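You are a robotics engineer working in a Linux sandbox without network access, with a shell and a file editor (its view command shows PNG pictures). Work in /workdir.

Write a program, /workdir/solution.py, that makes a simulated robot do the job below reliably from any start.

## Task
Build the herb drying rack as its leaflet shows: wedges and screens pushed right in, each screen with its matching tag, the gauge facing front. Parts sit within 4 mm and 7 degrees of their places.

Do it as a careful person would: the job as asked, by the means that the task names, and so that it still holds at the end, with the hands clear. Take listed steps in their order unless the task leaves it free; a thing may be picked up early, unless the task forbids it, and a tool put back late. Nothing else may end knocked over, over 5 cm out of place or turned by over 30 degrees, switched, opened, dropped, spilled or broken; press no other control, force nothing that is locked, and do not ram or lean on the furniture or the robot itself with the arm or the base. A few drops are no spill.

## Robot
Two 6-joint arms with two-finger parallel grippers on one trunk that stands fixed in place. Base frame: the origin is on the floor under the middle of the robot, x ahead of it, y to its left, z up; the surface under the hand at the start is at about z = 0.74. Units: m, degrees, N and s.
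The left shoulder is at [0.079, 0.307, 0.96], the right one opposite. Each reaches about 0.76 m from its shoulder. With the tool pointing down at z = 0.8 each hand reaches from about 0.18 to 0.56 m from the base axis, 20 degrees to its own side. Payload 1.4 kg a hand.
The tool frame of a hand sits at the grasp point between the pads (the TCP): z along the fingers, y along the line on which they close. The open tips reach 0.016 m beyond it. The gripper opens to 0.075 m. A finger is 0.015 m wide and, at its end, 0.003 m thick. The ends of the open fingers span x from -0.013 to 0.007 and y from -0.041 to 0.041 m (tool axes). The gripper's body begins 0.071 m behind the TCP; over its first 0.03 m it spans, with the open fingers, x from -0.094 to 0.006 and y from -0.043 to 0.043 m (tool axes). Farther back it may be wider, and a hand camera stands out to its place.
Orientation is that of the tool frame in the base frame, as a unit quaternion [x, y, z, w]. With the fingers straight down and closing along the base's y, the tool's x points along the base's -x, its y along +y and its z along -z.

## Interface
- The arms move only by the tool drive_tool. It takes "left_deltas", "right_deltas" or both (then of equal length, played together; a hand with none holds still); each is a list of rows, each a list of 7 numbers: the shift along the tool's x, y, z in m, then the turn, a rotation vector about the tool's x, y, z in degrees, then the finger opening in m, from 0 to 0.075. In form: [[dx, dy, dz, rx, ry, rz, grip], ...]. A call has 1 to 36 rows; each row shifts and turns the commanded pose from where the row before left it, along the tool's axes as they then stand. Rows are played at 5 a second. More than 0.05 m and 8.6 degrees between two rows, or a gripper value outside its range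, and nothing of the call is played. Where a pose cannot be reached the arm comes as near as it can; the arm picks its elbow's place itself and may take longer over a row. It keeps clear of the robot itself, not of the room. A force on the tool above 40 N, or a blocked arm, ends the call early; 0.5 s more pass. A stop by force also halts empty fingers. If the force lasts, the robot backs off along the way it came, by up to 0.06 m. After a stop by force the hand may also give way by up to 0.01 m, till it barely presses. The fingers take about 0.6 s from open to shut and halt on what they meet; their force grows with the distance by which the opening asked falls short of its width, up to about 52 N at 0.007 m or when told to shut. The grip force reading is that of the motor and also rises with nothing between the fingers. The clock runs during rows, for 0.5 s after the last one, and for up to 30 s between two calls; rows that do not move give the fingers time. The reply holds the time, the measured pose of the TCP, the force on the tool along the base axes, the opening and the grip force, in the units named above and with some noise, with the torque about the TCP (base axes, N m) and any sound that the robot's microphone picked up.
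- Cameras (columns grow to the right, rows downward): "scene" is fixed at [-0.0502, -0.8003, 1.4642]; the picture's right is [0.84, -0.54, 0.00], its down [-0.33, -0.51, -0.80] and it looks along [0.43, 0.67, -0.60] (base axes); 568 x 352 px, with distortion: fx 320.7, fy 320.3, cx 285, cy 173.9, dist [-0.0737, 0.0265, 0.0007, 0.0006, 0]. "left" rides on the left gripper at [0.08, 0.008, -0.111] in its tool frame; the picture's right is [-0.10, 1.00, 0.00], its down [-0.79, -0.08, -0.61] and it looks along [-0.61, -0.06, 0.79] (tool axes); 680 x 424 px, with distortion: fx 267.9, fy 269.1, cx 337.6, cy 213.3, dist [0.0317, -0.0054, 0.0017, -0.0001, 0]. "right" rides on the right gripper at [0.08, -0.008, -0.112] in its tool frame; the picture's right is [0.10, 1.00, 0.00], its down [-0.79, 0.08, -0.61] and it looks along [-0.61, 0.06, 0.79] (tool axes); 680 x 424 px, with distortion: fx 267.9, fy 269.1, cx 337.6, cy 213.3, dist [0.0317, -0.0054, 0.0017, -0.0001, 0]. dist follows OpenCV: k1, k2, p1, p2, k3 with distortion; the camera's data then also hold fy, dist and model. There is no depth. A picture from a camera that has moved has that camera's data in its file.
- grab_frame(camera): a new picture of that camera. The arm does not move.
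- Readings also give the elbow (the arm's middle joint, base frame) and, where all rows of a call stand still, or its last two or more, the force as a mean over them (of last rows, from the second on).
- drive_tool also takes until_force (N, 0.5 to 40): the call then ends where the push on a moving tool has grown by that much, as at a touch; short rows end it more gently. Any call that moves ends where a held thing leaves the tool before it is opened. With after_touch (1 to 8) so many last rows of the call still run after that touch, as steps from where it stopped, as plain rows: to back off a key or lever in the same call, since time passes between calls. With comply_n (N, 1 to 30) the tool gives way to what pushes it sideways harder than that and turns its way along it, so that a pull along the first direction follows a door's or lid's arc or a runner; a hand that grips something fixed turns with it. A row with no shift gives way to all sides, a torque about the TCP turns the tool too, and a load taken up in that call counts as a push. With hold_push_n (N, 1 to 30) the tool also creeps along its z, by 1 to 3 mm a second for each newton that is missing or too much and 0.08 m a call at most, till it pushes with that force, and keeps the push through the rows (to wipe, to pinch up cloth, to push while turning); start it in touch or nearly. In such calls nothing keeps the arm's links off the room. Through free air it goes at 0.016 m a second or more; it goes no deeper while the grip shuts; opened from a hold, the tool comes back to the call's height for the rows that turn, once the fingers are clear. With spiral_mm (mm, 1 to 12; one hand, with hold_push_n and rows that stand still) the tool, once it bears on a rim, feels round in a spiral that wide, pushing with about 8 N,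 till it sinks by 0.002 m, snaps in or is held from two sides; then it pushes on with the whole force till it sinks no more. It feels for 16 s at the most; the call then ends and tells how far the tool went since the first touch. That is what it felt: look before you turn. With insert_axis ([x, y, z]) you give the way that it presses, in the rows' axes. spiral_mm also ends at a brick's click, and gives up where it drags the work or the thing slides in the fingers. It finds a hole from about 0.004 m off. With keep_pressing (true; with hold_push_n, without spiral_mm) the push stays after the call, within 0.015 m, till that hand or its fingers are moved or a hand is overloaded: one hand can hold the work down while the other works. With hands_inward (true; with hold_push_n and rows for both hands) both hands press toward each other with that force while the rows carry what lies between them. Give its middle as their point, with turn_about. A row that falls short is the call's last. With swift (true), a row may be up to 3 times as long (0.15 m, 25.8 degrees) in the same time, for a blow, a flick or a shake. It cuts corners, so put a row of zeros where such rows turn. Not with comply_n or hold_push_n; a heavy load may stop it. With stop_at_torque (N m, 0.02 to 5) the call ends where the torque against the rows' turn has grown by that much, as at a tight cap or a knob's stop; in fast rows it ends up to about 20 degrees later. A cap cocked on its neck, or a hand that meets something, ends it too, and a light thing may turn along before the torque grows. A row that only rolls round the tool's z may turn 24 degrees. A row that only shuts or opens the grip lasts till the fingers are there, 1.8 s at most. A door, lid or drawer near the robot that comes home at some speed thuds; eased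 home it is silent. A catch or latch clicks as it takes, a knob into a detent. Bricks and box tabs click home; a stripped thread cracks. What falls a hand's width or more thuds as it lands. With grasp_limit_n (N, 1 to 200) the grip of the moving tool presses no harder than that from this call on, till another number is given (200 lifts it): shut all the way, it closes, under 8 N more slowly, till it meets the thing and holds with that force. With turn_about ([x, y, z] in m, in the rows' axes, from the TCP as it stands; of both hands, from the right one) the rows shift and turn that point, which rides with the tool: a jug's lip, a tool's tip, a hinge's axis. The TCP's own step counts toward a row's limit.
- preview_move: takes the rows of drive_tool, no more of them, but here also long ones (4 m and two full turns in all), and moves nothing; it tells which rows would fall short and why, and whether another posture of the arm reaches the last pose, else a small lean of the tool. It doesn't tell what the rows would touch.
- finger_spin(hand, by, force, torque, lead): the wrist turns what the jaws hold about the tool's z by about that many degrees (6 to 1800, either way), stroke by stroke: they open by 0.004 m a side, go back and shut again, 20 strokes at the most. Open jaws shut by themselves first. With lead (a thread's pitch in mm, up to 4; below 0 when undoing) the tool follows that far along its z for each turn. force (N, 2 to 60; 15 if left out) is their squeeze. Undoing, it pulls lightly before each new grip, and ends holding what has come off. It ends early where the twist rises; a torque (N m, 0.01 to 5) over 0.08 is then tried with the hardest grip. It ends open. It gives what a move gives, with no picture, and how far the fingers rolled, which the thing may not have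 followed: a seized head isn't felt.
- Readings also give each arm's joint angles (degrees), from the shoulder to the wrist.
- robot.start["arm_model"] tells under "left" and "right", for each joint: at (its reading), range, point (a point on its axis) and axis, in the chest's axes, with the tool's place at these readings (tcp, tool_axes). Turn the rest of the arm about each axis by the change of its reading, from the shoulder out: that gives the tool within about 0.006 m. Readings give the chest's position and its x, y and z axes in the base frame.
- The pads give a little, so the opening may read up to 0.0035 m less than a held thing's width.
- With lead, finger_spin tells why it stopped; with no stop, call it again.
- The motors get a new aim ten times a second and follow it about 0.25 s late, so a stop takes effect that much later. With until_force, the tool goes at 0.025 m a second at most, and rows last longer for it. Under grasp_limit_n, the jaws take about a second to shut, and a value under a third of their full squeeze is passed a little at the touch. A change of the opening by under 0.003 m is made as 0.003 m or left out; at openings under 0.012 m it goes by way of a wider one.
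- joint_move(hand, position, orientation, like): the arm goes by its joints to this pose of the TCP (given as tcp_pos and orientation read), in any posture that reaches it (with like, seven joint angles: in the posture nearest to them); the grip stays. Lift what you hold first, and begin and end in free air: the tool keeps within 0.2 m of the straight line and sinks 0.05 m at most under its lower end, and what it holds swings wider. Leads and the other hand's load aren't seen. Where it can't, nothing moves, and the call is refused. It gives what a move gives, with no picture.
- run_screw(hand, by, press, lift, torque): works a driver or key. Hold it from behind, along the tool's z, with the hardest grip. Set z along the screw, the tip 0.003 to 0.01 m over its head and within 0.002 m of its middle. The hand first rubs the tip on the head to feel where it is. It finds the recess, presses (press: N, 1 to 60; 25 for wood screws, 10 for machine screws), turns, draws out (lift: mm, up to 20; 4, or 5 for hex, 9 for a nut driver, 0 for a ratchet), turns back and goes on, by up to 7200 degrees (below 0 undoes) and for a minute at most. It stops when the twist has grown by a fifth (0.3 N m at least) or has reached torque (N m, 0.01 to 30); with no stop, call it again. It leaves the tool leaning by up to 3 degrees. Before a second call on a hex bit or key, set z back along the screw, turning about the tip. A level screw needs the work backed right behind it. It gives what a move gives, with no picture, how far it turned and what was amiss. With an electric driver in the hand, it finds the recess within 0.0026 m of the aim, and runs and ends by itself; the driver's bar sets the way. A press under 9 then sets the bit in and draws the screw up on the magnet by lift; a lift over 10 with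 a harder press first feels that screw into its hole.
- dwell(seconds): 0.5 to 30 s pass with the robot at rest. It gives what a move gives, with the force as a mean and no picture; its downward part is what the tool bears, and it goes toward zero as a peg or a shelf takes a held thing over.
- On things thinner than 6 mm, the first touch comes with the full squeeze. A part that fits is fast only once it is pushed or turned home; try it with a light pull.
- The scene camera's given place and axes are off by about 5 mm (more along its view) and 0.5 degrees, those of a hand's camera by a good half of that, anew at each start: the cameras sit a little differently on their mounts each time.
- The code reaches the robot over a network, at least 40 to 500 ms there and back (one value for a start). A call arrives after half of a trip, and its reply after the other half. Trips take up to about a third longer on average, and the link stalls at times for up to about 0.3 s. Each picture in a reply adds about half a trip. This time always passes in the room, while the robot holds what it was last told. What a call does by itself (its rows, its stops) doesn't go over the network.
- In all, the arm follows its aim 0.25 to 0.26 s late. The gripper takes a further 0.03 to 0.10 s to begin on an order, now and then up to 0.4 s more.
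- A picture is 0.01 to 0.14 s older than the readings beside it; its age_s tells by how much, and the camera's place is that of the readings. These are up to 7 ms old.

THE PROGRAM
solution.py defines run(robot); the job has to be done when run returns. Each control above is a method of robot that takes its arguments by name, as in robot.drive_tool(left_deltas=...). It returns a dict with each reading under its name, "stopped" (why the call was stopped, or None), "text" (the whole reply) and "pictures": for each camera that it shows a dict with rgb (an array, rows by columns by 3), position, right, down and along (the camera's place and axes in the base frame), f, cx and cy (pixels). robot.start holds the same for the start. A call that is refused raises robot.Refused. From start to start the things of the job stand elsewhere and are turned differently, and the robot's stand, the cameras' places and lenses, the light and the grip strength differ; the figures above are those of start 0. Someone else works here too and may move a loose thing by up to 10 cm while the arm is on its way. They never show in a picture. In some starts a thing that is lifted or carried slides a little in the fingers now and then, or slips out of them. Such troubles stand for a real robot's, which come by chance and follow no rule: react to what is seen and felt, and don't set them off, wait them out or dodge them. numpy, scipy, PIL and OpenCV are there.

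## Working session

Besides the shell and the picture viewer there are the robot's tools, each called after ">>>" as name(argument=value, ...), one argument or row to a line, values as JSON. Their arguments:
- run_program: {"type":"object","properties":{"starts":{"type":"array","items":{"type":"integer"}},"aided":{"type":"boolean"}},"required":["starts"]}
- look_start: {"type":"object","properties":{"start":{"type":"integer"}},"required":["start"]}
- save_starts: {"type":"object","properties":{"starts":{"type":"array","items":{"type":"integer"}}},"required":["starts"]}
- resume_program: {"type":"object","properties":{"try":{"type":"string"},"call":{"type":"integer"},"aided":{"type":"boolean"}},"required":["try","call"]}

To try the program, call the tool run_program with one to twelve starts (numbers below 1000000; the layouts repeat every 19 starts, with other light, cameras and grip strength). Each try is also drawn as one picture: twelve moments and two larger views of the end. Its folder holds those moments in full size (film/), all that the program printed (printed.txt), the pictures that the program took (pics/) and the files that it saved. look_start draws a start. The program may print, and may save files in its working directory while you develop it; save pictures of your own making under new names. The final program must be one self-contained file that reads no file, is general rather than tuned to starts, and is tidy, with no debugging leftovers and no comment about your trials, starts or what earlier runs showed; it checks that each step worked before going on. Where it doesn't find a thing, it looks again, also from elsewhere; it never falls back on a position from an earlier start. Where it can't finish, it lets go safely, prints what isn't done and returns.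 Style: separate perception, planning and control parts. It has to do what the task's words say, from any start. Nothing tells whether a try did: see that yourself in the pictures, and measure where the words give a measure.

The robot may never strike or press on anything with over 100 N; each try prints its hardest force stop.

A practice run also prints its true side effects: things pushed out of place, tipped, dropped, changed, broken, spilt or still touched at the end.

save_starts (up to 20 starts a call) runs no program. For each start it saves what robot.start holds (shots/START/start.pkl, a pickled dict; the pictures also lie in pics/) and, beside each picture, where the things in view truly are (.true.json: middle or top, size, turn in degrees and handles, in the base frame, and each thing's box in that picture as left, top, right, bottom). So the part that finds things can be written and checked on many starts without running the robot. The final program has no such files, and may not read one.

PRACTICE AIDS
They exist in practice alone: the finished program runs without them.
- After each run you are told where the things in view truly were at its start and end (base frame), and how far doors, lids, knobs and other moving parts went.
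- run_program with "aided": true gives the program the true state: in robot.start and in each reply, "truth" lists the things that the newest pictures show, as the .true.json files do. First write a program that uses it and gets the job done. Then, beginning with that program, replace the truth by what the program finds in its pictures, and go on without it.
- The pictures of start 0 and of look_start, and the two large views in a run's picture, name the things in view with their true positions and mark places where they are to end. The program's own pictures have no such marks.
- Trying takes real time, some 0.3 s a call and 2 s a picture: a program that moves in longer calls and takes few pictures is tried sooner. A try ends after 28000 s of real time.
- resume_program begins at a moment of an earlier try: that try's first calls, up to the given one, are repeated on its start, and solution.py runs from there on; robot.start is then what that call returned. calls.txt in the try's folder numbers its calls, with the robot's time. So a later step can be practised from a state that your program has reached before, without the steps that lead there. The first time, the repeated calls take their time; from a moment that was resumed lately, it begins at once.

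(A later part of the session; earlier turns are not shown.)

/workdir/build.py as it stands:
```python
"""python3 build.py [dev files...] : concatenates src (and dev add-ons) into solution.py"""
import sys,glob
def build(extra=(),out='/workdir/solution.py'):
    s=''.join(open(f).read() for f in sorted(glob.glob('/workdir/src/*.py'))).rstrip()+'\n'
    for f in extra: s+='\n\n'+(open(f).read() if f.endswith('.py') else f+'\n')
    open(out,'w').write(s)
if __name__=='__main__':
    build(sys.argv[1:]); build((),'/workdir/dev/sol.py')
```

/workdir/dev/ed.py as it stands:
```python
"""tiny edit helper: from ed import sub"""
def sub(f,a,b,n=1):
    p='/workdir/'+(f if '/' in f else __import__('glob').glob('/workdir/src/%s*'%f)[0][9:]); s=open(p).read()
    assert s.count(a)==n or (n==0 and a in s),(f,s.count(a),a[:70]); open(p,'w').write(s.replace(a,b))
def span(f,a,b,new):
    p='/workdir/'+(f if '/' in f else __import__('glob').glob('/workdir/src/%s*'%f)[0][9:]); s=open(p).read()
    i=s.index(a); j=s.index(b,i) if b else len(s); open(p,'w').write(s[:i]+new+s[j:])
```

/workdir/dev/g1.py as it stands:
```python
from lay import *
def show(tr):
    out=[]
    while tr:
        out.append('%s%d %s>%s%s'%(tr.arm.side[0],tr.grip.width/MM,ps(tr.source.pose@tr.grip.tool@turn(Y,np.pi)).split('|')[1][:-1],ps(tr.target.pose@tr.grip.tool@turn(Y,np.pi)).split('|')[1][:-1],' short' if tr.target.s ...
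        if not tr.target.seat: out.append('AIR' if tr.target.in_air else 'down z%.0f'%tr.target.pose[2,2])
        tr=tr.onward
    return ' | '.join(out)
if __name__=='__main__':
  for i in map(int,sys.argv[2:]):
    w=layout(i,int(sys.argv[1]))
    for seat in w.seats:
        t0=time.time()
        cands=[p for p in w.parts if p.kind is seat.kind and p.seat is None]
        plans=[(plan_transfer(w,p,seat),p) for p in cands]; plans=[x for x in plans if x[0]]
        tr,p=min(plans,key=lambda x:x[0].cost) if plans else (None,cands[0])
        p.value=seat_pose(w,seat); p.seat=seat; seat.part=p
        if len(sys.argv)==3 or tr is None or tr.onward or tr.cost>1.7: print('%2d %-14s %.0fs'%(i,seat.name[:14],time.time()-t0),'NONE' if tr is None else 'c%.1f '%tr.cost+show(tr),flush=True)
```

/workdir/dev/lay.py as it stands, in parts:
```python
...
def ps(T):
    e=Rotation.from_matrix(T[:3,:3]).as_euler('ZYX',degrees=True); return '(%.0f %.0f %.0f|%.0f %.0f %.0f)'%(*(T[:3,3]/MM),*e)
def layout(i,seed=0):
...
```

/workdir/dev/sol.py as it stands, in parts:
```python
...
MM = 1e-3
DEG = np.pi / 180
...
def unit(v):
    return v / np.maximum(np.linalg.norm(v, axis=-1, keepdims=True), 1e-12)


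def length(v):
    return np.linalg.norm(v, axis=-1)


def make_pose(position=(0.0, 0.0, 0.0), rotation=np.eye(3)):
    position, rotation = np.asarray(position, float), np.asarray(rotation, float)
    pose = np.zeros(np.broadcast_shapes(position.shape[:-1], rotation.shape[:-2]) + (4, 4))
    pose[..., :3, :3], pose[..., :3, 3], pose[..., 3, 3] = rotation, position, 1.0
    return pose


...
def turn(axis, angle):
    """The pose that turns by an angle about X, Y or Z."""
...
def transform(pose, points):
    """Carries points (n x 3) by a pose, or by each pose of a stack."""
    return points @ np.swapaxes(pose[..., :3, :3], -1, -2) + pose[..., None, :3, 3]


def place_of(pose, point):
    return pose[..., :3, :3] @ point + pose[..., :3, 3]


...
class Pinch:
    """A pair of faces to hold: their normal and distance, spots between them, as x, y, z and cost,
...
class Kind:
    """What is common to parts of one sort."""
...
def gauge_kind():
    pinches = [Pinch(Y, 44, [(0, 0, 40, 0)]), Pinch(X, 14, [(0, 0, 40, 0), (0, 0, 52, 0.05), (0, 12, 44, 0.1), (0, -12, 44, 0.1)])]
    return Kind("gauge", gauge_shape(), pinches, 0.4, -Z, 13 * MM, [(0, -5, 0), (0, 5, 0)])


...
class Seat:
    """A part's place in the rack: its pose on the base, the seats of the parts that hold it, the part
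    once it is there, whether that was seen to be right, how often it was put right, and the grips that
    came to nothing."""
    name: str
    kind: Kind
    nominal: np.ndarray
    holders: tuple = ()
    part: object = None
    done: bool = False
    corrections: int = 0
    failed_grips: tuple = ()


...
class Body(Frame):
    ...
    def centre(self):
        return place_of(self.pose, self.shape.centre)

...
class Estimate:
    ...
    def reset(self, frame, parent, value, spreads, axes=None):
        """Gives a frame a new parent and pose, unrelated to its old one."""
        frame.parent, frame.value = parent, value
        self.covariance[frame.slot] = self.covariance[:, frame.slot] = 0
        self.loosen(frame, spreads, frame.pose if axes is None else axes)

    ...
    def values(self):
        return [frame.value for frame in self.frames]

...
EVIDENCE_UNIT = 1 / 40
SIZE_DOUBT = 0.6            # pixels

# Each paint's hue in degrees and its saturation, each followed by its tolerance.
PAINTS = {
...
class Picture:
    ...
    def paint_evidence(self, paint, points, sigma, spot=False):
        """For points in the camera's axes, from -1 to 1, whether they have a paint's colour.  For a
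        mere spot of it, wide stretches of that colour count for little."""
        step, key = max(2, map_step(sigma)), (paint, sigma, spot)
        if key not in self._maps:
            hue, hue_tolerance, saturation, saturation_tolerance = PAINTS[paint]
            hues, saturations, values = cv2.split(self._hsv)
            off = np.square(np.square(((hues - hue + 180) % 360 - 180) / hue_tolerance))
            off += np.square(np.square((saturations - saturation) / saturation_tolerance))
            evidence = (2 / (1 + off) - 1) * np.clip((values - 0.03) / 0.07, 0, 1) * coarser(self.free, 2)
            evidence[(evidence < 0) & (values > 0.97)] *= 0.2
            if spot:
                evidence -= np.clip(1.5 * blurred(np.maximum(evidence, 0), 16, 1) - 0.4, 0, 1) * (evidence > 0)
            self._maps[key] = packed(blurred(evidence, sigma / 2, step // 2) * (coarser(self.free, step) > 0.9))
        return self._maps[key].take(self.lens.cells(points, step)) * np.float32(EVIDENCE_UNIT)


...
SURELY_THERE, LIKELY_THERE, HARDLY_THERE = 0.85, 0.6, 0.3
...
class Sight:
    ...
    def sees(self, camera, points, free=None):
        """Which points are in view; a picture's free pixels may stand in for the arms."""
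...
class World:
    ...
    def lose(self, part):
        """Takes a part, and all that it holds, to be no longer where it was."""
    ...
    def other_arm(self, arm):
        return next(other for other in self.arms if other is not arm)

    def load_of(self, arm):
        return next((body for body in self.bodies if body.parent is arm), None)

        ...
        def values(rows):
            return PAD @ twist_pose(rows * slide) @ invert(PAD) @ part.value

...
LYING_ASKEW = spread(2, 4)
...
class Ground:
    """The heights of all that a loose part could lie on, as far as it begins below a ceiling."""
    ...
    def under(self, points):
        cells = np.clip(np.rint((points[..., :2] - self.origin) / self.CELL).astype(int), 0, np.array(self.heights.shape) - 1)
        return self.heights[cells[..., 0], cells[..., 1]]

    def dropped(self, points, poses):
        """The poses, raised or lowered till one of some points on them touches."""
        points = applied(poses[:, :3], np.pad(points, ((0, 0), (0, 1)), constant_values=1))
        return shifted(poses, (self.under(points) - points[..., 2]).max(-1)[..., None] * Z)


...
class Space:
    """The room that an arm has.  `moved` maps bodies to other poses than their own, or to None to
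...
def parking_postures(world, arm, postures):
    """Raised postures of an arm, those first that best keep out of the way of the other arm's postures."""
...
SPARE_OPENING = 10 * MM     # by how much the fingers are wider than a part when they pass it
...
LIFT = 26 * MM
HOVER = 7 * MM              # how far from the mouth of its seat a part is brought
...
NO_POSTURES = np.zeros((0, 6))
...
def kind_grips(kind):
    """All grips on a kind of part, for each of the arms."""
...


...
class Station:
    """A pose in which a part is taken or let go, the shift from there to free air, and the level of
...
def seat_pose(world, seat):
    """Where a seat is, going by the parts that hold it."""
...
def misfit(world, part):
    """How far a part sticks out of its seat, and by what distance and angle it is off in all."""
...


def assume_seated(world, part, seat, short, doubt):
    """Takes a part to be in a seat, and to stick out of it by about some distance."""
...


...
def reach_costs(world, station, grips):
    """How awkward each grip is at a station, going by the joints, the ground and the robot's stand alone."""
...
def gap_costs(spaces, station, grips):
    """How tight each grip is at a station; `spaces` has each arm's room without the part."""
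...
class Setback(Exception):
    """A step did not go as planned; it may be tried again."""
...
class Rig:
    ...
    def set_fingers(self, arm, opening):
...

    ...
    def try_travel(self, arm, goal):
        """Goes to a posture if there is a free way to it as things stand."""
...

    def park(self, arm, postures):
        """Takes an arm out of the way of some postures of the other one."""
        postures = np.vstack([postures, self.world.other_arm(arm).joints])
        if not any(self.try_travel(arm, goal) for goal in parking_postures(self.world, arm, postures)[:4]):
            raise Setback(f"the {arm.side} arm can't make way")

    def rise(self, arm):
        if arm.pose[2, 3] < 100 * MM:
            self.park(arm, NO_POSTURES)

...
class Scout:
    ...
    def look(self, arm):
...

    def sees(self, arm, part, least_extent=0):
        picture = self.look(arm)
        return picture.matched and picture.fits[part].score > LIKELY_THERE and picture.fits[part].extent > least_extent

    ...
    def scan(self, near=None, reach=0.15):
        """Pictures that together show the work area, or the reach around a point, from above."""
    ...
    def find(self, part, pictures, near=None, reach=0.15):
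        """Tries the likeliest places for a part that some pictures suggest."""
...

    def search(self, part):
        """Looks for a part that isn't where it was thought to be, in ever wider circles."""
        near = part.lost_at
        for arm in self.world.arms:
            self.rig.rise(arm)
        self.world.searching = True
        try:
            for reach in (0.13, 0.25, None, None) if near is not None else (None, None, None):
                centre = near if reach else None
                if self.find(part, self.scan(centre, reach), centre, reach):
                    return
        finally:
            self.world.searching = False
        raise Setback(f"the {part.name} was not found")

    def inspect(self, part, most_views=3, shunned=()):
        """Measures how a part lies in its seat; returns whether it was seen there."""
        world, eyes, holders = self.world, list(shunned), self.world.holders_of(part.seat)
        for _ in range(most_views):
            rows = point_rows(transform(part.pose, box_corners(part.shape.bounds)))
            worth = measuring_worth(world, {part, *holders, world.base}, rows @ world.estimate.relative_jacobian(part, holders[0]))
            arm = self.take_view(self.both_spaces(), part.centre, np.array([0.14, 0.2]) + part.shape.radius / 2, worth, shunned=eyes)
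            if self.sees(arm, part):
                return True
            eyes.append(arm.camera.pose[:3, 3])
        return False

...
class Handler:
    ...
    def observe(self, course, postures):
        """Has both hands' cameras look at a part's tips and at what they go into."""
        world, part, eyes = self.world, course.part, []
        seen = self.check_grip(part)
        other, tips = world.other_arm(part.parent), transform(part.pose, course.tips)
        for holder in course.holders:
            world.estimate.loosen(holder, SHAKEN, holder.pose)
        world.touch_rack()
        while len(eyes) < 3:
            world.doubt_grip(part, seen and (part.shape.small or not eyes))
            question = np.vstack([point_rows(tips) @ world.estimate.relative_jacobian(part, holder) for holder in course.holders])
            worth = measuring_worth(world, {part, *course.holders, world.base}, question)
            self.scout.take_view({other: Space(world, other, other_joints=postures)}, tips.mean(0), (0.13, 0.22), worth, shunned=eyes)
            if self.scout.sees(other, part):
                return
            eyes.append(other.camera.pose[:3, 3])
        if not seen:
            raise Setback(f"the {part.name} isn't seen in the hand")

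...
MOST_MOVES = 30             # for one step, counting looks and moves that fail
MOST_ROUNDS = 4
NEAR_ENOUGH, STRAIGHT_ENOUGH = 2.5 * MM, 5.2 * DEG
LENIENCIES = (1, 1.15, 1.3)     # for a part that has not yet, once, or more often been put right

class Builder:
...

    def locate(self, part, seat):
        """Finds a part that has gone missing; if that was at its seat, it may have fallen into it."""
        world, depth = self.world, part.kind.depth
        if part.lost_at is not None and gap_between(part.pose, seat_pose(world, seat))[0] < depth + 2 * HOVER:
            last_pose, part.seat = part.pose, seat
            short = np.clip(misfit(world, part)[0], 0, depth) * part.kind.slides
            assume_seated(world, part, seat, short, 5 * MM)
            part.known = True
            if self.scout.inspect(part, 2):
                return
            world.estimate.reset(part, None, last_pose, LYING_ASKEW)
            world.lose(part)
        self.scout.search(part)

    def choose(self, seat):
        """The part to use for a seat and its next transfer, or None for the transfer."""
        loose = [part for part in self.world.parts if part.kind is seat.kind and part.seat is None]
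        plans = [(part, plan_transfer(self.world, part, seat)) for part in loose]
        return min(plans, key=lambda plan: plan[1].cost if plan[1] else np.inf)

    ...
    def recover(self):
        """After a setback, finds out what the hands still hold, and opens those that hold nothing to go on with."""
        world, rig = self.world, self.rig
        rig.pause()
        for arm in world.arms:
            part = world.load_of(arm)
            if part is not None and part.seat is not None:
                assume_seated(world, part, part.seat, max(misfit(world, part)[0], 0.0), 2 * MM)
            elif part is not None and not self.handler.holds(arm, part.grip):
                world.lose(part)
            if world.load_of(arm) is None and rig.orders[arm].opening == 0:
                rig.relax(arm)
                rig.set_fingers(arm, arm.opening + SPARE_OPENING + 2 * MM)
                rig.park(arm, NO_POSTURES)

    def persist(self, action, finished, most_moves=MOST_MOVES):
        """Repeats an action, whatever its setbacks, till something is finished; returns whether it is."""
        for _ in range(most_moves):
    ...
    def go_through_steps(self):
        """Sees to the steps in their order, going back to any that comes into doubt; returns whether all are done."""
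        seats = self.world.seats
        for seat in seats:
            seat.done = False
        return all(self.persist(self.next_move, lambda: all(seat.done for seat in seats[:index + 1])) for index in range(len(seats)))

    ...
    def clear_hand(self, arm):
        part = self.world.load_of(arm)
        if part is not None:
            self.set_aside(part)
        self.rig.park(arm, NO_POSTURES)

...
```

View /workdir/v/a.png

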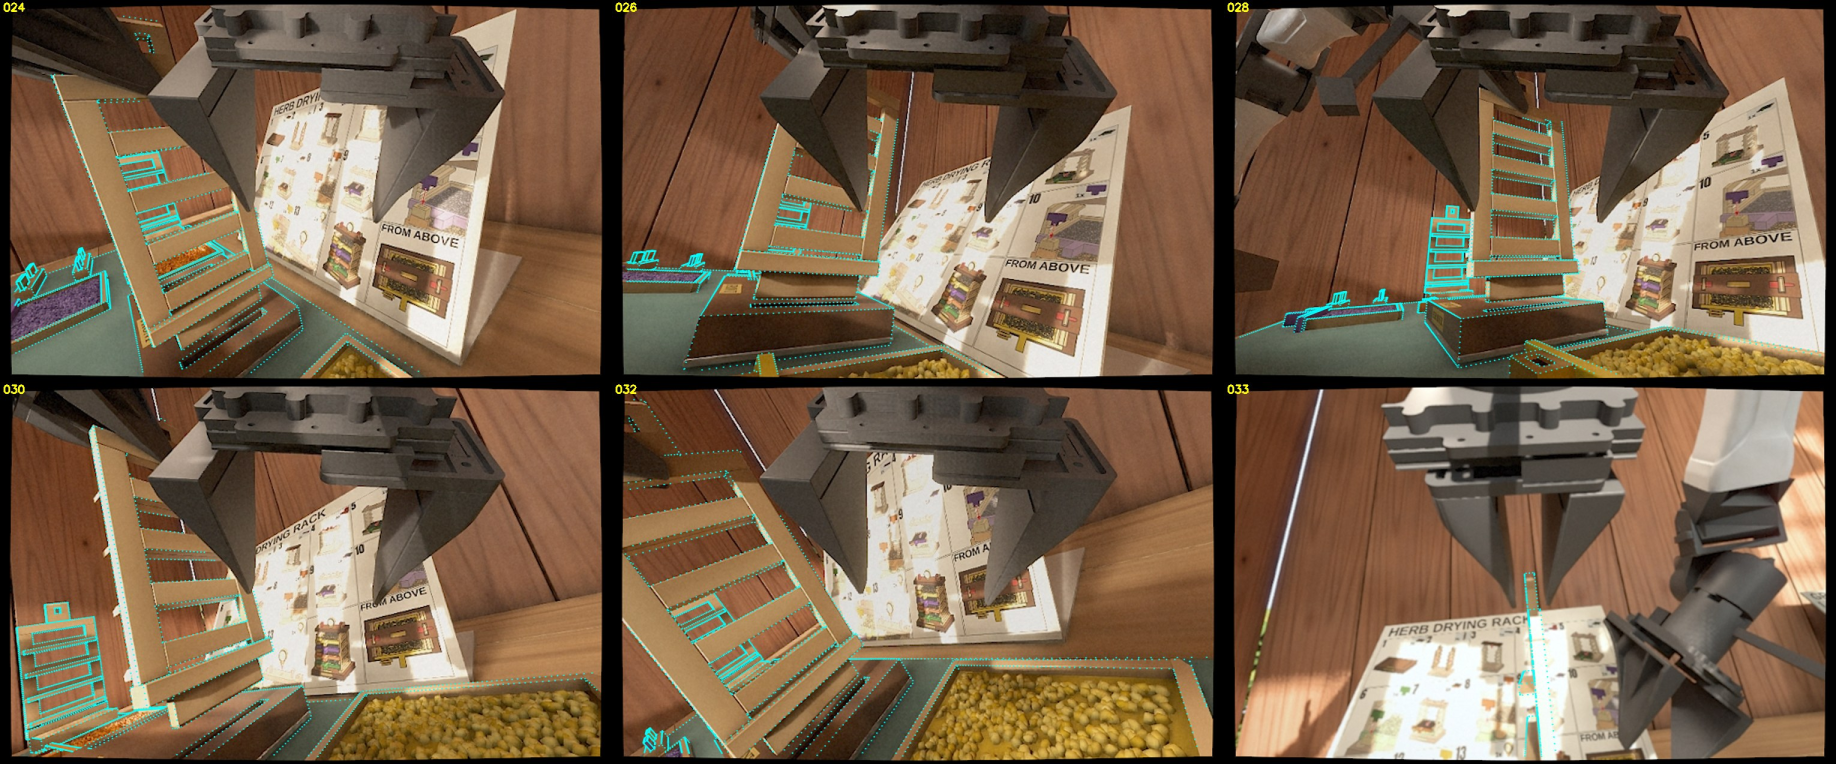

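```bash
cat /tmp/o1 /tmp/o2 | wc -l; cat /tmp/o1 /tmp/o2 | grep -v "ok ok$" | sed 's/_start/s/; s/  */ /g' | cut -c1-110; cat /tmp/bash_jobs.1000/314e854d28ed/rc
```

```text
125
024s0 38 wedge w13 e1.05 x256 [ 0.2 0.1 -1.3] | [ 3 -6 -1] e0.6 [-4 9 -3] e0.7
024s0 39 wedge w13 e0.64 x257 [-0.1 -1.2 1.5] | [ 3 -4 0] e0.8 [ 3 -5 0] e0.9
024s0 49 wedge w13 e0.86 x192 [-0.3 -0.1 -0.6] | [ 4 -7 -1] e0.6 ok
024s0 53 wedge w13 e0.74 x183 [ 0.2 -0.1 -0.5] | [-9 -7 0] e0.1 [11 3 0] e0.2
024s0 54 wedge w13 e0.75 x185 [ 0.2 0. -0.5] | [ 9 -6 0] e-0.1 [11 0 0] e0.2
024s0 55 wedge w13 e0.79 x191 [ 0.2 0. -0.1] | [ 2 -3 0] e0.7 [ 1 -3 0] e0.8
024s0 56 wedge w13 e0.74 x188 [ 0.3 -0.1 -0.8] | [ 6 -10 -7] e0.4 [ 4 10 0] e-0.1
025s0 38 wedge w13 e0.90 x267 [ 0.2 0.3 -0.4] | [ 4 -6 -3] e0.7 ok
025s0 39 wedge w13 e0.76 x254 [-0.1 -0.5 0.8] | [-5 9 1] e0.6 [-4 6 0] e0.6
026s0 38 wedge w13 e0.94 x256 [0.2 0.2 0. ] | ok [-2 3 0] e1.0
026s0 47 wedge w14 e1.37 x108 [-0.1 -1. 3.2] | [ 3 -5 1] e1.5 [-5 7 1] e0.9
026s0 48 wedge w14 e0.97 x36 [-0.3 -0.5 0.5] | [8 7 0] e0.0 [9 6 0] e0.1
026s0 67 le tag w4 e0.48 x101 [-0.2 -0.4 -1.1] | [-5 1 -1] e0.9 [ 4 -10 0] e0.4
026s0 68 le tag w4 e1.14 x47 [ 0.1 -0.6 -0.7] | [3 3 0] e0.9 [-6 9 -2] e0.9
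026s0 76 le tag w4 e0.79 x113 [ 0.2 -0.1 1. ] | [-8 -2 -2] e1.1 [ 3 -6 0] e0.8
026s0 77 le tag w4 e1.09 x111 [ 0.4 -0.1 -1.3] | [ 2 -3 -1] e1.1 [-10 5 -1] e0.8
027s0 72 le tag w4 e1.31 x50 [-0.7 -0.7 -1. ] | [ 1 -3 0] e1.3 [-5 9 0] e1.2
027s0 73 le tag w4 e1.46 x50 [-0. -0. -0.3] | [ 2 -3 -1] e1.4 [-6 8 0] e1.0
027s0 76 le tag w36 e1.03 x267 [ 0. -0.2 -4.2] | [-4 7 1] e0.7 [ 3 -4 -6] e1.1
027s0 77 le tag w36 e1.10 x268 [-0. -0.6 -0.4] | [-3 4 1] e0.9 [ 3 -4 0] e1.1
028s0 67 le tag w36 e1.06 x274 [-0.4 -0.4 -0.1] | [ 4 -7 0] e0.8 [-4 8 0] e0.6
028s0 68 le tag w36 e0.92 x271 [ 0.1 -0.2 -0.1] | ok [ 2 -4 0] e0.8
028s0 73 screen w14 e0.96 x1291 [-0.8 0. 0.2] | [ 4 -7 1] e0.5 [ 2 -3 0] e0.7
028s0 74 screen w14 e0.92 x1299 [0.5 0.5 4.4] | ok [ 2 -3 0] e0.8
028s0 84 la tag w36 e0.64 x261 [ 0. -0. 0.2] | [ 6 -8 0] e0.6 [ 3 -5 0] e0.6
028s0 89 screen w14 e0.98 x1274 [-0.5 -0.3 0.1] | ok [ 1 -1 3] e0.7
028s0 90 screen w14 e0.99 x1282 [ 0.1 0.1 -0.2] | [ 2 -4 3] e0.5 ok
028s0 100 er tag w36 e0.72 x279 [-0.2 0. 0.2] | [-2 3 0] e0.6 ok
028s0 115 le tag w36 e0.95 x274 [-0.8 -0.5 0.1] | ok [-4 6 0] e0.7
028s0 121 gauge w14 e1.04 x327 [ 0.2 -0.1 -0.3] | [ 3 -10 0] e0.7 [ -3 -11 0] e0.6
028s0 122 gauge w14 e0.87 x188 [ 0.2 0. -0.1] | [ 2 -10 0] e0.4 [-10 4 0] e0.5
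035s1 121 er tag w4 e-0.24 x289 [-0. -0.1 0. ] | [6 9 0] e-0.4 [ 4 -10 0] e-0.2
035s1 123 er tag w4 e-0.28 x294 [ 0. -0. -0.] | [-9 -6 0] e-0.1 [-6 9 0] e-0.2
035s1 125 er tag w4 e-0.38 x295 [ 0. -0. 0.] | [-11 -3 0] e-0.3 [11 -1 0] e-0.1
035s1 126 er tag w4 e-0.37 x295 [ 0. -0. 0.] | [11 3 0] e-0.1 [-9 7 0] e-0.3
035s1 128 er tag w4 e-0.35 x293 [-0. 0. -0.] | [-7 -8 0] e-0.3 [-7 9 0] e-0.4
035s1 129 er tag w4 e-0.31 x293 [-0. 0. -0.] | [-6 -9 0] e-0.3 [-8 8 0] e-0.4
035s1 131 er tag w4 e-0.27 x293 [-0. 0. -0.] | [-10 4 0] e-0.3 [11 -1 0] e-0.2
035s1 132 er tag w4 e-0.28 x293 [-0. 0. -0.] | [ 0 11 0] e-0.1 [ -4 -10 0] e-0.3
035s1 134 er tag w4 e-0.34 x293 [-0. 0. -0.] | [9 6 0] e-0.1 [10 -5 0] e-0.1
035s1 135 er tag w4 e-0.30 x293 [-0. 0. -0.] | [ 8 -8 0] e0.1 [-1 11 0] e-0.2
035s1 137 er tag w4 e0.03 x294 [-0. 0. -0.] | [11 -2 0] e-0.3 [10 4 0] e-0.2
035s1 138 er tag w4 e0.07 x299 [-0. 0. -0.] | [-8 8 0] e-0.3 [ 5 10 0] e0.0
035s1 140 er tag w4 e-0.30 x300 [-0. -0. 0.] | [-11 0 0] e-0.3 [ 8 -7 0] e0.0
035s1 141 er tag w4 e-0.32 x300 [-0. 0. -0.] | [ 0 11 0] e-0.3 [10 4 0] e-0.1
035s1 143 er tag w4 e-0.13 x291 [-0. 0. -0.] | [-10 3 0] e-0.2 [ 2 11 0] e-0.0
035s1 144 er tag w4 e-0.25 x295 [-0. 0. -0.] | [9 7 0] e-0.4 [-7 -9 0] e-0.3
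035s1 145 er tag w4 e0.03 x293 [ 0. -0. 0.] | [-5 10 0] e0.0 [ 0 -11 0] e0.0
035s1 146 er tag w4 e0.03 x297 [-0. -0. -0.] | [ 2 11 0] e-0.0 [10 3 0] e-0.0
035s1 147 er tag w4 e-0.00 x297 [-0. -0. -0.] | [-9 6 0] e-0.0 [8 7 0] e-0.0
035s1 148 er tag w4 e0.01 x297 [-0. -0. 0.] | [ -3 -10 0] e0.0 [11 2 0] e-0.0
035s1 149 er tag w4 e0.37 x295 [-0. -0. 0.] | [-11 1 0] e0.4 [10 4 0] e0.3
035s1 150 er tag w4 e0.34 x295 [0. 0. 0.] | [-10 -4 0] e0.4 [-11 2 0] e0.4
035s1 151 er tag w4 e-0.04 x305 [-0. 0. -0.] | [ -4 -10 0] e-0.0 [9 7 0] e0.0
035s1 152 er tag w4 e0.03 x293 [ 0. 0. -0.] | [10 4 0] e0.0 [-11 -1 0] e-0.0
035s1 153 er tag w4 e-0.07 x291 [0.1 0.1 0. ] | [ 6 -9 0] e-0.1 [-10 -4 0] e-0.1
035s1 154 er tag w4 e-0.06 x293 [0. 0. 0.] | [-9 -6 0] e-0.1 [ 8 -8 0] e-0.0
035s1 155 er tag w4 e-0.07 x283 [-0. 0. -0.] | [-11 3 0] e-0.0 [ 5 -10 0] e-0.0
035s1 156 er tag w4 e0.04 x299 [ 0. 0. -0.] | [ 3 -11 0] e0.0 [11 3 0] e-0.0
035s1 157 er tag w4 e-0.07 x287 [-0. -0. -0.] | [8 8 0] e0.0 [ 4 -10 0] e-0.1
035s1 158 er tag w4 e-0.08 x293 [-0. -0. 0.] | [11 2 0] e0.0 [10 5 0] e0.0
035s2 82 le tag w4 e0.45 x52 [0. 0. 0.] | [11 1 0] e-0.0 [11 -3 0] e0.1
035s2 85 le tag w4 e0.45 x53 [ 0. -0.1 0. ] | [9 6 0] e-0.2 [10 4 0] e-0.2
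035s2 86 le tag w4 e0.46 x53 [ 0. -0. 0.] | [6 9 0] e0.0 [10 5 0] e-0.0
035s2 88 le tag w4 e0.42 x53 [ 0. -0. 0.] | [11 -1 0] e0.0 [10 -6 0] e0.3
035s2 89 le tag w4 e0.44 x53 [ 0. -0. 0.] | [-11 -2 0] e0.0 [-1 11 0] e0.4
035s2 91 le tag w4 e0.50 x53 [-1. -0.3 -0.4] | [ 9 -7 0] e0.2 [ 2 -5 0] e1.0
035s2 107 la tag w4 e0.46 x93 [-0.5 -0.7 0.7] | [-3 11 0] e0.3 [-8 -6 0] e0.0
035s2 151 le tag w4 e0.19 x113 [ 0. 0. -0.] | [-12 0 0] e0.0 [11 3 0] e0.1
035s2 152 le tag w4 e0.32 x113 [ 0. 0. -0.] | [11 3 0] e0.4 [ 4 -10 0] e0.3
035s2 154 le tag w4 e0.30 x118 [ 0. -0. -0.] | [ -4 -10 0] e-0.1 [11 2 0] e-0.2
035s2 155 le tag w4 e0.21 x115 [-0. 0. 0.] | [ 3 -10 0] e0.2 [11 1 0] e-0.3
035s2 157 le tag w4 e0.46 x113 [-1.1 0.2 -0.9] | [ 6 -9 0] e0.3 [-10 -5 0] e0.0
035s2 158 le tag w4 e0.37 x115 [0. 0. 0.] | [11 2 0] e-0.2 [10 5 0] e-0.3
035s6 84 le tag w4 e0.46 x74 [0.8 0.3 0.1] | [10 -4 0] e0.2 [10 5 0] e0.1
035s6 85 le tag w4 e0.49 x75 [-0. -0. 0.1] | [-8 8 0] e0.3 [-11 1 0] e-0.4
035s6 90 le tag w4 e0.05 x67 [ 0. -0. 0.] | [10 5 0] e-0.1 [-8 -8 0] e0.0
035s6 91 le tag w4 e0.15 x67 [ 0. -0. 0.] | [-3 11 0] e-0.1 [-1 11 0] e0.0
035s6 93 le tag w4 e0.49 x67 [ 0.2 0. -0.1] | [11 -1 0] e0.0 [ 0 11 0] e0.3
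035s6 94 le tag w4 e0.45 x53 [-0. -0. -0.] | [7 8 0] e-0.0 [-5 10 0] e0.3
035s6 96 le tag w4 e0.38 x53 [-0. -0. -0.2] | [ 2 -3 0] e0.6 ok
035s6 107 la tag w4 e0.43 x108 [-0. -0. -0.2] | [ 9 -6 0] e-0.1 [-8 -8 0] e-0.2
035s6 110 la tag w4 e0.12 x104 [-0. -0. -0.] | [-5 10 0] e0.1 [-11 3 0] e0.1
035s6 111 la tag w4 e0.13 x103 [ 0. -0. -0.] | [ 9 -6 0] e-0.1 [ -4 -10 0] e0.3
035s6 113 la tag w4 e-0.18 x251 [0. 0.1 0. ] | [10 5 0] e-0.3 [-9 6 0] e-0.2
035s6 115 la tag w4 e-0.13 x247 [ 0. -0. 0.] | [-8 -7 0] e0.1 [-6 -9 0] e0.1
035s6 118 la tag w4 e-0.40 x267 [-0. -0. -0.] | [10 -4 0] e-0.2 [6 9 0] e-0.3
035s6 119 la tag w4 e-0.37 x266 [-0. -0. -0.] | [-11 3 0] e-0.6 [11 1 0] e-0.3
035s6 121 la tag w4 e-0.41 x265 [-0. -0. -0.] | [11 3 0] e-0.7 [10 -6 0] e-0.2
035s6 122 la tag w4 e-0.48 x263 [ 0. 0. -0.] | [-11 3 0] e-0.4 [10 -5 0] e-0.2
035s6 124 la tag w4 e-0.40 x269 [ 0. -0. 0.] | [11 1 0] e-0.3 [-9 6 0] e-0.4
035s6 125 la tag w4 e-0.40 x267 [ 0. -0. -0.] | [9 6 0] e-0.7 [ -2 -11 0] e-0.4
035s6 127 la tag w4 e-0.52 x267 [-0. -0. -0.] | [-4 10 0] e-0.4 [ 2 -11 0] e-0.4
035s6 128 la tag w4 e-0.43 x267 [ 0. -0. -0.] | [10 3 0] e-0.3 [7 9 0] e-0.6
035s6 130 la tag w4 e-0.32 x267 [ 0. -0. -0.] | [11 -3 0] e-0.2 [10 4 0] e-0.3
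035s6 131 la tag w4 e-0.32 x267 [ 0. -0. -0.] | [-10 5 0] e-0.4 [-11 1 0] e-0.4
035s6 133 la tag w4 e-0.42 x265 [ 0. -0. -0.] | [-11 -3 0] e-0.4 [9 6 0] e-0.3
035s6 134 la tag w4 e-0.43 x266 [ 0. -0. 0.] | [ 7 -8 0] e-0.1 [-6 9 0] e-0.3
035s6 135 la tag w4 e-0.13 x264 [0. 0. 0.] | [-3 10 0] e-0.1 [11 -3 0] e-0.1
035s6 136 la tag w4 e-0.14 x264 [ 0. -0. 0.] | [11 -1 0] e-0.1 [-10 -5 0] e-0.2
035s6 137 la tag w4 e-0.04 x266 [-0. -0. 0.] | [-8 7 0] e-0.1 [8 7 0] e-0.1
035s6 138 la tag w4 e-0.02 x265 [ 0. -0. 0.] | [-7 9 0] e-0.0 [ 3 11 0] e-0.1
035s6 139 la tag w4 e-0.10 x266 [ 0. -0. 0.] | [11 -1 0] e-0.0 [ 9 -6 0] e-0.1
035s6 140 la tag w4 e-0.12 x264 [-0. -0. 0.] | [ 0 -11 0] e-0.1 [10 5 0] e-0.0
035s6 141 la tag w4 e-0.16 x264 [0. 0. 0.] | [11 2 0] e-0.1 [ 6 -9 0] e-0.1
035s6 142 la tag w4 e-0.17 x264 [ 0. 0. -0.] | [11 -3 0] e-0.1 [-2 11 0] e-0.1
035s6 143 la tag w4 e0.00 x267 [ 0. 0. -0.] | [6 9 0] e-0.0 [ 0 -11 0] e-0.0
035s6 144 la tag w4 e0.01 x266 [-0. -0. -0.] | [ 3 -11 0] e-0.0 [ 4 10 0] e-0.0
035s6 145 la tag w4 e-0.08 x265 [-0. -0.1 0. ] | [-10 4 0] e-0.1 [11 1 0] e-0.0
035s6 146 la tag w4 e-0.10 x266 [-0. -0. 0.] | [-8 -8 0] e-0.2 [-7 -9 0] e-0.2
035s6 147 la tag w4 e-0.17 x267 [ 0. 0. -0.] | [ 2 11 0] e-0.1 [-9 -6 0] e-0.2
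035s6 148 la tag w4 e-0.13 x265 [ 0. 0. -0.] | [-10 -5 0] e-0.2 [9 6 0] e-0.1
037s1 122 er tag w4 e0.50 x100 [ 0.2 0.1 -0.5] | [9 6 0] e0.3 [-7 -9 0] e0.0
037s1 137 le tag w36 e0.50 x282 [-0.1 -0.1 0.3] | [11 0 0] e-0.2 [ 7 -8 0] e-0.2
037s10 95 le tag w4 e0.32 x84 [0. 0. 0.] | [9 6 0] e-0.2 [-5 -9 0] e0.0
037s10 96 le tag w4 e0.34 x83 [0. 0. 0.] | [-5 9 0] e0.4 [ 3 11 0] e0.1cat: /tmp/bash_jobs.1000/314e854d28ed/rc: No such file or directory
```

```bash
kill -- -$(cat /tmp/bash_jobs.1000/314e854d28ed/pid); cd /workdir/dev; export OMP_NUM_THREADS=1 OPENBLAS_NUM_THREADS=1; cat > e1.py <<'E'
from ed import *
sub('74','seen and (part.shape.small or not eyes))','seen and len(eyes) <= part.shape.small)')
sub('42','(values > 0.97)] *= 0.2','(values > WASHED_OUT * values.max())] *= 0.15')
sub('42','''SIZE_DOUBT = 0.6            # pixels
''','''SIZE_DOUBT = 0.6            # pixels
WASHED_OUT = 0.9            # the share of a picture's brightest value above which colours aren't true
''')
span('60','''    def park(self, arm, postures):''','''    def rise(''','''    def try_park(self, arm, postures=NO_POSTURES):
        postures = np.vstack([postures, self.world.other_arm(arm).joints])
        return any(self.try_travel(arm, goal) for goal in parking_postures(self.world, arm, postures)[:3])

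    def park(self, arm, postures=NO_POSTURES):
        """Takes an arm out of the way of some postures of the other one, which goes first if it has this one shut in."""
        if not (self.try_park(arm, postures) or (self.try_park(self.world.other_arm(arm)) and self.try_park(arm, postures))):
            raise Setback(f"the {arm.side} arm can't make way")

''')
sub('78','''                rig.set_fingers(arm, arm.opening + SPARE_OPENING + 2 * MM)
                rig.park(arm, NO_POSTURES)
''','''                rig.set_fingers(arm, arm.opening + SPARE_OPENING + 2 * MM)
        for arm in world.arms:
            if world.load_of(arm) is None:
                rig.park(arm)
''')
sub('78','self.rig.park(arm, NO_POSTURES)','self.rig.park(arm)')
E
PYTHONPATH=. python3 e1.py; cd ..; python3 build.py; cd dev; cat > g8.py <<'E'
"""random placements: g8.py seatname count seed"""
from g1 import *
rng=np.random.default_rng(int(sys.argv[3])); bad=0
for n in range(int(sys.argv[2])):
    i=rng.integers(19)
    if i==15: i=0
    w=layout(i,n+1)
    for seat in w.seats:
        p=[p for p in w.parts if p.kind is seat.kind and p.seat is None][0]
        if seat.name==sys.argv[1]: break
        p.value=seat_pose(w,seat); p.seat=seat; seat.part=p
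    G=Ground(w,p); sh=p.shape
    while 1:
        rests=[r for r,s in sh.rests if r[2,2]>0.99 or not p.kind.level]; r=rests[rng.integers(len(rests))]
        c=p.centre[:2]+rng.uniform(-.1,.1,2)
        T=G.dropped(sh.probes,(make_pose([*c,0])@turn(Z,rng.uniform(0,7))@r)[None])[0]
        u=G.under(transform(T,sh.probes+2*MM*unit(sh.probes-sh.centre)))
        if u.max()<1*MM and abs(G.under(place_of(T,sh.mass_centre))-u.max())<1*MM and abs(c[0])<0.21 and c[1]>-0.5: break
    p.value=T; g=kind_grips(p.kind); st=Station(p.pose,LIFT*Z); ok=np.flatnonzero(np.isfinite(reach_costs(w,st,g))); rng.shuffle(ok)
    sp=[Space(w,arm,{p:None},NO_POSTURES) for arm in w.arms]; k=0
    for b in np.array_split(ok,1+len(ok)//100):
        if len(b): k+=np.isfinite(gap_costs(sp,st,g[b])).sum()
        if k>3: break
    if k<2: bad+=1; print('%2d %s reach %d free %d'%(i,ps(p.pose),len(ok),k),flush=True)
print(sys.argv[1],'bad',bad,'of',n+1)
E
(timeout 500 python3 g8.py 'left wedge' 200 0 > /tmp/o1 & (timeout 200 python3 g8.py 'gauge' 100 0;  timeout 150 python3 g8.py 'top bar' 60 0; timeout 150 python3 g8.py 'nettle screen' 60 0) > /tmp/o2; wait); cat /tmp/o1 /tmp/o2
```

```text
18 (-185 -300 -5|109 -0 -90) reach 87 free 0
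 7 (208 -454 12|100 0 180) reach 53 free 0
 7 (185 -444 3|-144 38 -180) reach 61 free 0
 8 (148 -376 18|127 -90 0) reach 430 free 0
18 (-183 -323 6|42 -90 0) reach 20 free 0
18 (-190 -450 -5|-84 0 90) reach 116 free 0
 4 (185 -454 6|88 -90 0) reach 0 free 0
 8 (146 -362 18|154 -90 0) reach 280 free 0
 3 (49 -413 7|-171 0 -90) reach 253 free 0
17 (97 -454 6|32 -90 0) reach 5 free 0
 8 (118 -460 7|-94 -90 0) reach 5 free 0
 2 (138 -441 -5|-25 90 0) reach 0 free 0
 9 (197 -411 7|148 90 0) reach 33 free 0
 3 (59 -470 -5|2 90 0) reach 0 free 0
14 (112 -337 7|-164 90 0) reach 38 free 0
16 (200 -411 7|162 90 0) reach 28 free 0
11 (82 -463 -5|-115 90 0) reach 0 free 0
12 (135 -521 -5|99 90 0) reach 0 free 0
 2 (88 -439 7|26 90 0) reach 35 free 0
 2 (85 -504 -5|49 90 0) reach 0 free 0
17 (108 -340 7|12 -90 0) reach 41 free 0
14 (69 -471 -5|153 -90 0) reach 1 free 1
 0 (103 -346 7|-65 90 0) reach 40 free 0
 1 (187 -462 -5|-12 -90 0) reach 0 free 0
 1 (125 -327 7|166 -90 0) reach 32 free 0
16 (200 -423 7|9 -90 0) reach 34 free 0
16 (82 -513 -5|29 90 0) reach 4 free 0
 3 (144 -502 -5|16 90 0) reach 0 free 0
 6 (106 -470 -5|-177 -90 0) reach 0 free 0
 6 (112 -320 7|10 90 0) reach 32 free 0
gauge bad 20 of 100
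 2 (152 -408 0|-8 -0 -0) reach 0 free 0
 7 (121 -418 0|-18 -0 0) reach 0 free 0
12 (-121 -141 0|26 -0 0) reach 66 free 0
18 (-154 -306 0|75 -0 -0) reach 440 free 0
nettle screen bad 2 of 60<sys>:0: UserWarning: Gimbal lock detected. Setting third angle to zero since it is not possible to uniquely determine all angles.
<sys>:0: UserWarning: Gimbal lock detected. Setting third angle to zero since it is not possible to uniquely determine all angles.
```

```bash
cd /workdir; ls runs/037_start1 | grep -v "^o_\|^ck_\|^bad_"; cat runs/037_start1/printed.txt | tail -3; ls runs/037_start1/film; sed -n '/^def gauge_shape/,$p' src/20_shapes.py; sed -n '/^def disc\|^def cylinder\|^def drum/,/^$/p' src/20_shapes.py; for s in 1 2 6 10 12 17; do ./lb 037_start$s | grep -a SEATED | tail -14 | awk '{printf "%s ", $0}' | sed 's/c[0-9]* SEATED//g; s/ off//g; s/|[^)]*)//g; s/right /r/g; s/left /l/g; s/[a-z]* screen/S/g; s/[a-z]* tag/T/g; s/ (/ /g; s/  */ /g'; echo; done
```

```text
calls.txt
film
film.png
log.txt
pics
printed.txt
solution.py
start.pkl
Setback: the calendula screen isn't where it was
BUILT [] True
00_0s.png
01_48s.png
02_99s.png
03_168s.png
04_283s.png
05_455s.png
06_629s.png
07_829s.png
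08_1027s.png
09_1272s.png
10_1582s.png
11_1873s.png
def gauge_shape():
    """The gauge: its dial looks along -x."""
    middle, radius, depth = 40, 22, 14
    angles = np.arange(0, 360, 5) * DEG
    spokes = np.column_stack([0 * angles, np.cos(angles), np.sin(angles)])
    tangents = np.cross(X, spokes)
    arcs = np.arange(len(angles)) // 9
    edges = [Samples((middle * Z + x * X + r * spokes) * MM, out * spokes + np.sign(x) * X, tangents, 1000 * number + arcs)
             for number, (x, r, out) in enumerate(((-6.8, 21.8, 1), (6.8, 21.8, 1), (-7.1, 19.4, 0)), 1)]
    faces = []
    for side in (-1, 1):
        hub = np.array([side * depth / 2, 0, middle]) * MM
        discs = np.vstack([hub + r * MM * spokes[::step] for r, step in ((5, 9), (10, 4), (15, 3))])
        normals = np.tile(side * X, (len(discs), 1))
        faces.append(Samples(discs, normals, normals, np.full(len(discs), "dial" if side < 0 else "brass")))
    faces.append(Samples((middle * Z + radius * spokes) * MM, spokes, spokes, np.full(len(spokes), "brass")))
    bulk = [block(depth, 2 * radius * np.cos(a), about(middle, 2 * radius * np.sin(a)))
            for a in np.array([15, 30, 45, 60, 75]) * DEG]
    return Shape([block(10, 10, (0, 13), "brass"), block(12, 20, (13, 20.5), "brass")],
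                 spacing=1.5, bulk=bulk, round_edges=edges, round_faces=faces)


 rframe 0.3 -0.0 -0.6 lframe -0.7 -0.2 0.1 top bar -0.1 -0.1 -0.1 rwedge -0.9 0.0 0.8 lwedge -1.5 -0.2 1.1 S -1.0 -1.5 -0.2 T 0.0 -0.7 0.8 S -2.1 2.2 -0.0 T 0.0 0.2 0.6 S -2.0 0.3 -0.1 T 0.0 -0.3 0.3 S -1.0 1.3 -0.0 T 0.2 0.2 0.3 gauge 0.1 -0.2 0.2 
 rframe 0.5 0.1 0.1 lframe -0.7 0.0 -0.5 top bar 0.1 0.4 0.1 rwedge -2.0 1.0 0.3 lwedge -2.4 -0.8 0.7 S -1.1 -1.2 0.2 T 0.6 -0.8 0.6 S -0.9 -0.1 0.2 T 1.1 -0.1 1.2 S -0.8 -0.7 -0.0 T -0.4 0.4 0.3 S -1.2 -1.3 0.1 T 0.0 -0.3 1.1 gauge 0.2 0.0 0.2 
 rframe 0.5 0.1 0.6 lframe -0.5 -0.0 -0.1 top bar -0.3 0.4 -0.0 rwedge -1.7 -0.2 0.7 lwedge -1.6 -0.4 0.9 S -0.9 -0.6 -0.0 T 0.5 0.1 0.5 S -1.0 -0.6 0.1 T 0.4 0.0 0.8 S -0.8 0.1 0.2 T -0.5 0.3 0.6 S -2.5 -1.3 0.3 T 0.0 0.0 0.4 gauge -0.5 0.3 -0.2 
 rframe 0.6 0.1 -0.2 lframe -0.7 -0.0 -0.3 top bar 0.5 0.1 -0.2 rwedge -1.4 0.4 0.4 lwedge -1.9 -0.2 1.0 S -2.1 1.7 0.0 T 0.4 0.5 0.4 S -1.3 -1.3 -0.1 T 0.4 0.4 0.6 S -1.0 1.6 -0.0 T 0.3 0.4 0.3 S -1.2 1.2 -0.0 T -0.1 -0.6 0.6 gauge -0.8 0.3 0.0 
 rframe 0.8 -0.5 -0.1 lframe -0.9 -0.1 -0.1 top bar 0.4 -0.5 -0.2 rwedge -1.2 0.3 0.9 lwedge -1.4 -0.0 0.7 S -0.7 0.1 -0.1 T 0.1 0.3 0.5 S -1.3 -0.6 0.1 T 0.1 0.5 0.9 S -1.1 -0.4 0.1 T 0.1 -0.5 0.8 S -0.9 -1.2 0.1 T 0.1 0.1 0.7 gauge -0.4 0.0 0.1 
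 rframe 0.5 -0.5 0.0 lframe -0.4 0.3 -0.0 top bar -0.3 0.1 -0.2 rwedge -2.2 0.2 0.3 lwedge -2.4 0.0 0.8 S -0.6 -0.3 0.1 T 0.6 -0.3 0.7 S -0.6 -0.3 -0.1 T -0.0 0.2 1.0 S -2.0 1.8 0.1 T 0.2 0.7 0.3 S -1.2 2.0 -0.0 T 0.4 -0.1 1.0 gauge -0.5 0.5 0.4 
```

```bash
cd /workdir/dev; export OMP_NUM_THREADS=1 OPENBLAS_NUM_THREADS=1; cat > e1.py <<'E'
from ed import *
sub('25','''    return Kind("gauge",''','''    pinches += [Pinch(turn(X, angle * DEG)[:3, 1], 44, [(0, 0, 40, 0.4)]) for angle in (-45, -30, -15, 15, 30, 45)]
    return Kind("gauge",''')
sub('70','''    def sees(self, arm, part, least_extent=0):
        picture = self.look(arm)
        return picture.matched and picture.fits[part].score > LIKELY_THERE and''','''    def sees(self, arm, part, least_extent=0, least_score=LIKELY_THERE):
        picture = self.look(arm)
        return picture.matched and picture.fits[part].score > least_score and''')
span('70','''    def search(self, part):''','''        world, eyes, holders''','''    def search(self, part):
        """Looks for a part that isn't where it was thought to be, in ever wider circles; returns whether it was found."""
        circles = [(part.lost_at, reach) for reach in (0.13, 0.25) if part.lost_at is not None] + 2 * [(None, None)]
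        for arm in self.world.arms:
            self.rig.rise(arm)
        self.world.searching = True
        try:
            return any(self.find(part, self.scan(*circle), *circle) for circle in circles)
        finally:
            self.world.searching = False

    def inspect(self, part, most_views=4, shunned=()):
        """Measures how a part lies in its seat; returns whether it was seen there.  That takes the less
        evidence the more often it has been sought in vain elsewhere."""
''')
sub('70','''            if self.sees(arm, part):
                return True
            eyes.append(arm''','''            if self.sees(arm, part, least_score=LIKELY_THERE - 0.05 * part.seat.vain_searches):
                return True
            eyes.append(arm''')
sub('25','''how often it was put right, and the grips that
    came to nothing."""''','''how often it was put right or sought in vain, and
    the grips that came to nothing."""''')
sub('25','''    corrections: int = 0
''','''    corrections: int = 0
    vain_searches: int = 0
''')
span('78','''    def locate(self, part, seat):''','''    def choose(''','''    def found_in_seat(self, part, seat):
        world, last_pose, lost_at, part.seat = self.world, part.pose, part.lost_at, seat
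        short = misfit(world, part)[0]
        assume_seated(world, part, seat, short * (part.kind.slides and 0 < short < part.kind.depth), 5 * MM)
        part.known = True
        if not self.scout.inspect(part, 3):
            world.estimate.reset(part, None, last_pose, LYING_ASKEW)
            world.lose(part)
            part.lost_at = lost_at
        return part.known

    def locate(self, part, seat):
        """Finds a part that has gone missing.  If that was at its seat, or if it isn't elsewhere, it may be in its seat."""
        home = place_of(seat_pose(self.world, seat), part.shape.centre)
        at_seat = part.lost_at is not None and (seat.vain_searches or length(part.lost_at - home) < part.kind.depth + 2 * HOVER)
        if not (at_seat and self.found_in_seat(part, seat)) and not self.scout.search(part):
            seat.vain_searches += 1
            raise Setback(f"the {part.name} was not found")

''')
span('78','''        return all(self.persist(self.next_move''','''    def build(''','''        for steps in (seats[:count + 1] for count in range(len(seats))):
            self.persist(self.next_move, lambda: all(seat.done for seat in steps)
                         or any(seat.vain_searches >= MOST_VAIN_SEARCHES for seat in steps))
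            if not all(seat.done for seat in steps):
                return False
        return True

''')
sub('78','''MOST_ROUNDS = 4
''','''MOST_ROUNDS = 4
MOST_VAIN_SEARCHES = 5
''')
E
PYTHONPATH=. python3 e1.py; cd ..; python3 build.py; python3 dev/lint.py; cd dev; (timeout 300 python3 g8.py 'gauge' 100 0 2>&1 | tail -12 > /tmp/o1 & timeout 300 python3 g1.py 1 7 > /tmp/o2 2>&1; wait); cat /tmp/o1 /tmp/o2
```

```text
unused ['run']
attrs {'drive_tool', 'equations', 'stop', 'grab_frame', 'dwell', 'start', 'Refused', 'CELL', 'joint_move', 'vertices'}
lines 3232 longest 141
<sys>:0: UserWarning: Gimbal lock detected. Setting third angle to zero since it is not possible to uniquely determine all angles.
10 (120 -357 7|176 90 0) reach 252 free 0
 0 (156 -526 -5|-66 -90 0) reach 0 free 0
17 (123 -484 -5|-176 -90 0) reach 0 free 0
14 (193 -462 -5|3 -90 0) reach 0 free 0
 5 (119 -490 -7|164 0 64) reach 1 free 0
gauge bad 5 of 100
 7 right frame    3s c0.2 l8 -0 -85 0>-0 -85 0
 7 left frame     0s c0.1 l8 0 -50 0>0 -50 0
 7 top bar        5s c0.7 r48 0 -50 0>90 -50 0
 7 right wedge    4s c0.7 r13 109 -25 0>-0 -25 -0 short
 7 left wedge     2s c2.1 r13 -62 -25 0>-109 -25 -0 | down z1 | r13 71 -25 0>0 -25 0 short
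 7 nettle screen  2s c0.7 r14 -74 -25 0>-0 -25 0
 7 nettle tag     8s c3.7 l4 90 30 0>62 30 -0 | down z1 | l36 -28 -55 0>-0 -55 -0
 7 calendula scre 3s c0.6 r14 -0 -45 0>-0 -45 0
 7 calendula tag  7s c1.8 r4 90 -35 0>93 -35 -6
 7 lavender scree 3s c1.7 r14 -0 -15 -0>-0 -15 -0 short
 7 lavender tag   7s c1.4 l36 -0 -60 0>-0 -60 0
 7 chamomile scre 2s c0.5 r14 -0 -15 -0>-0 -15 -0
 7 chamomile tag  5s c1.2 l36 -0 -45 0>-0 -45 0
 7 gauge          4s c2.6 r14 -12 8 0>-1 -55 0 | down z1 | l14 -1 -70 0>-90 -70 0
```

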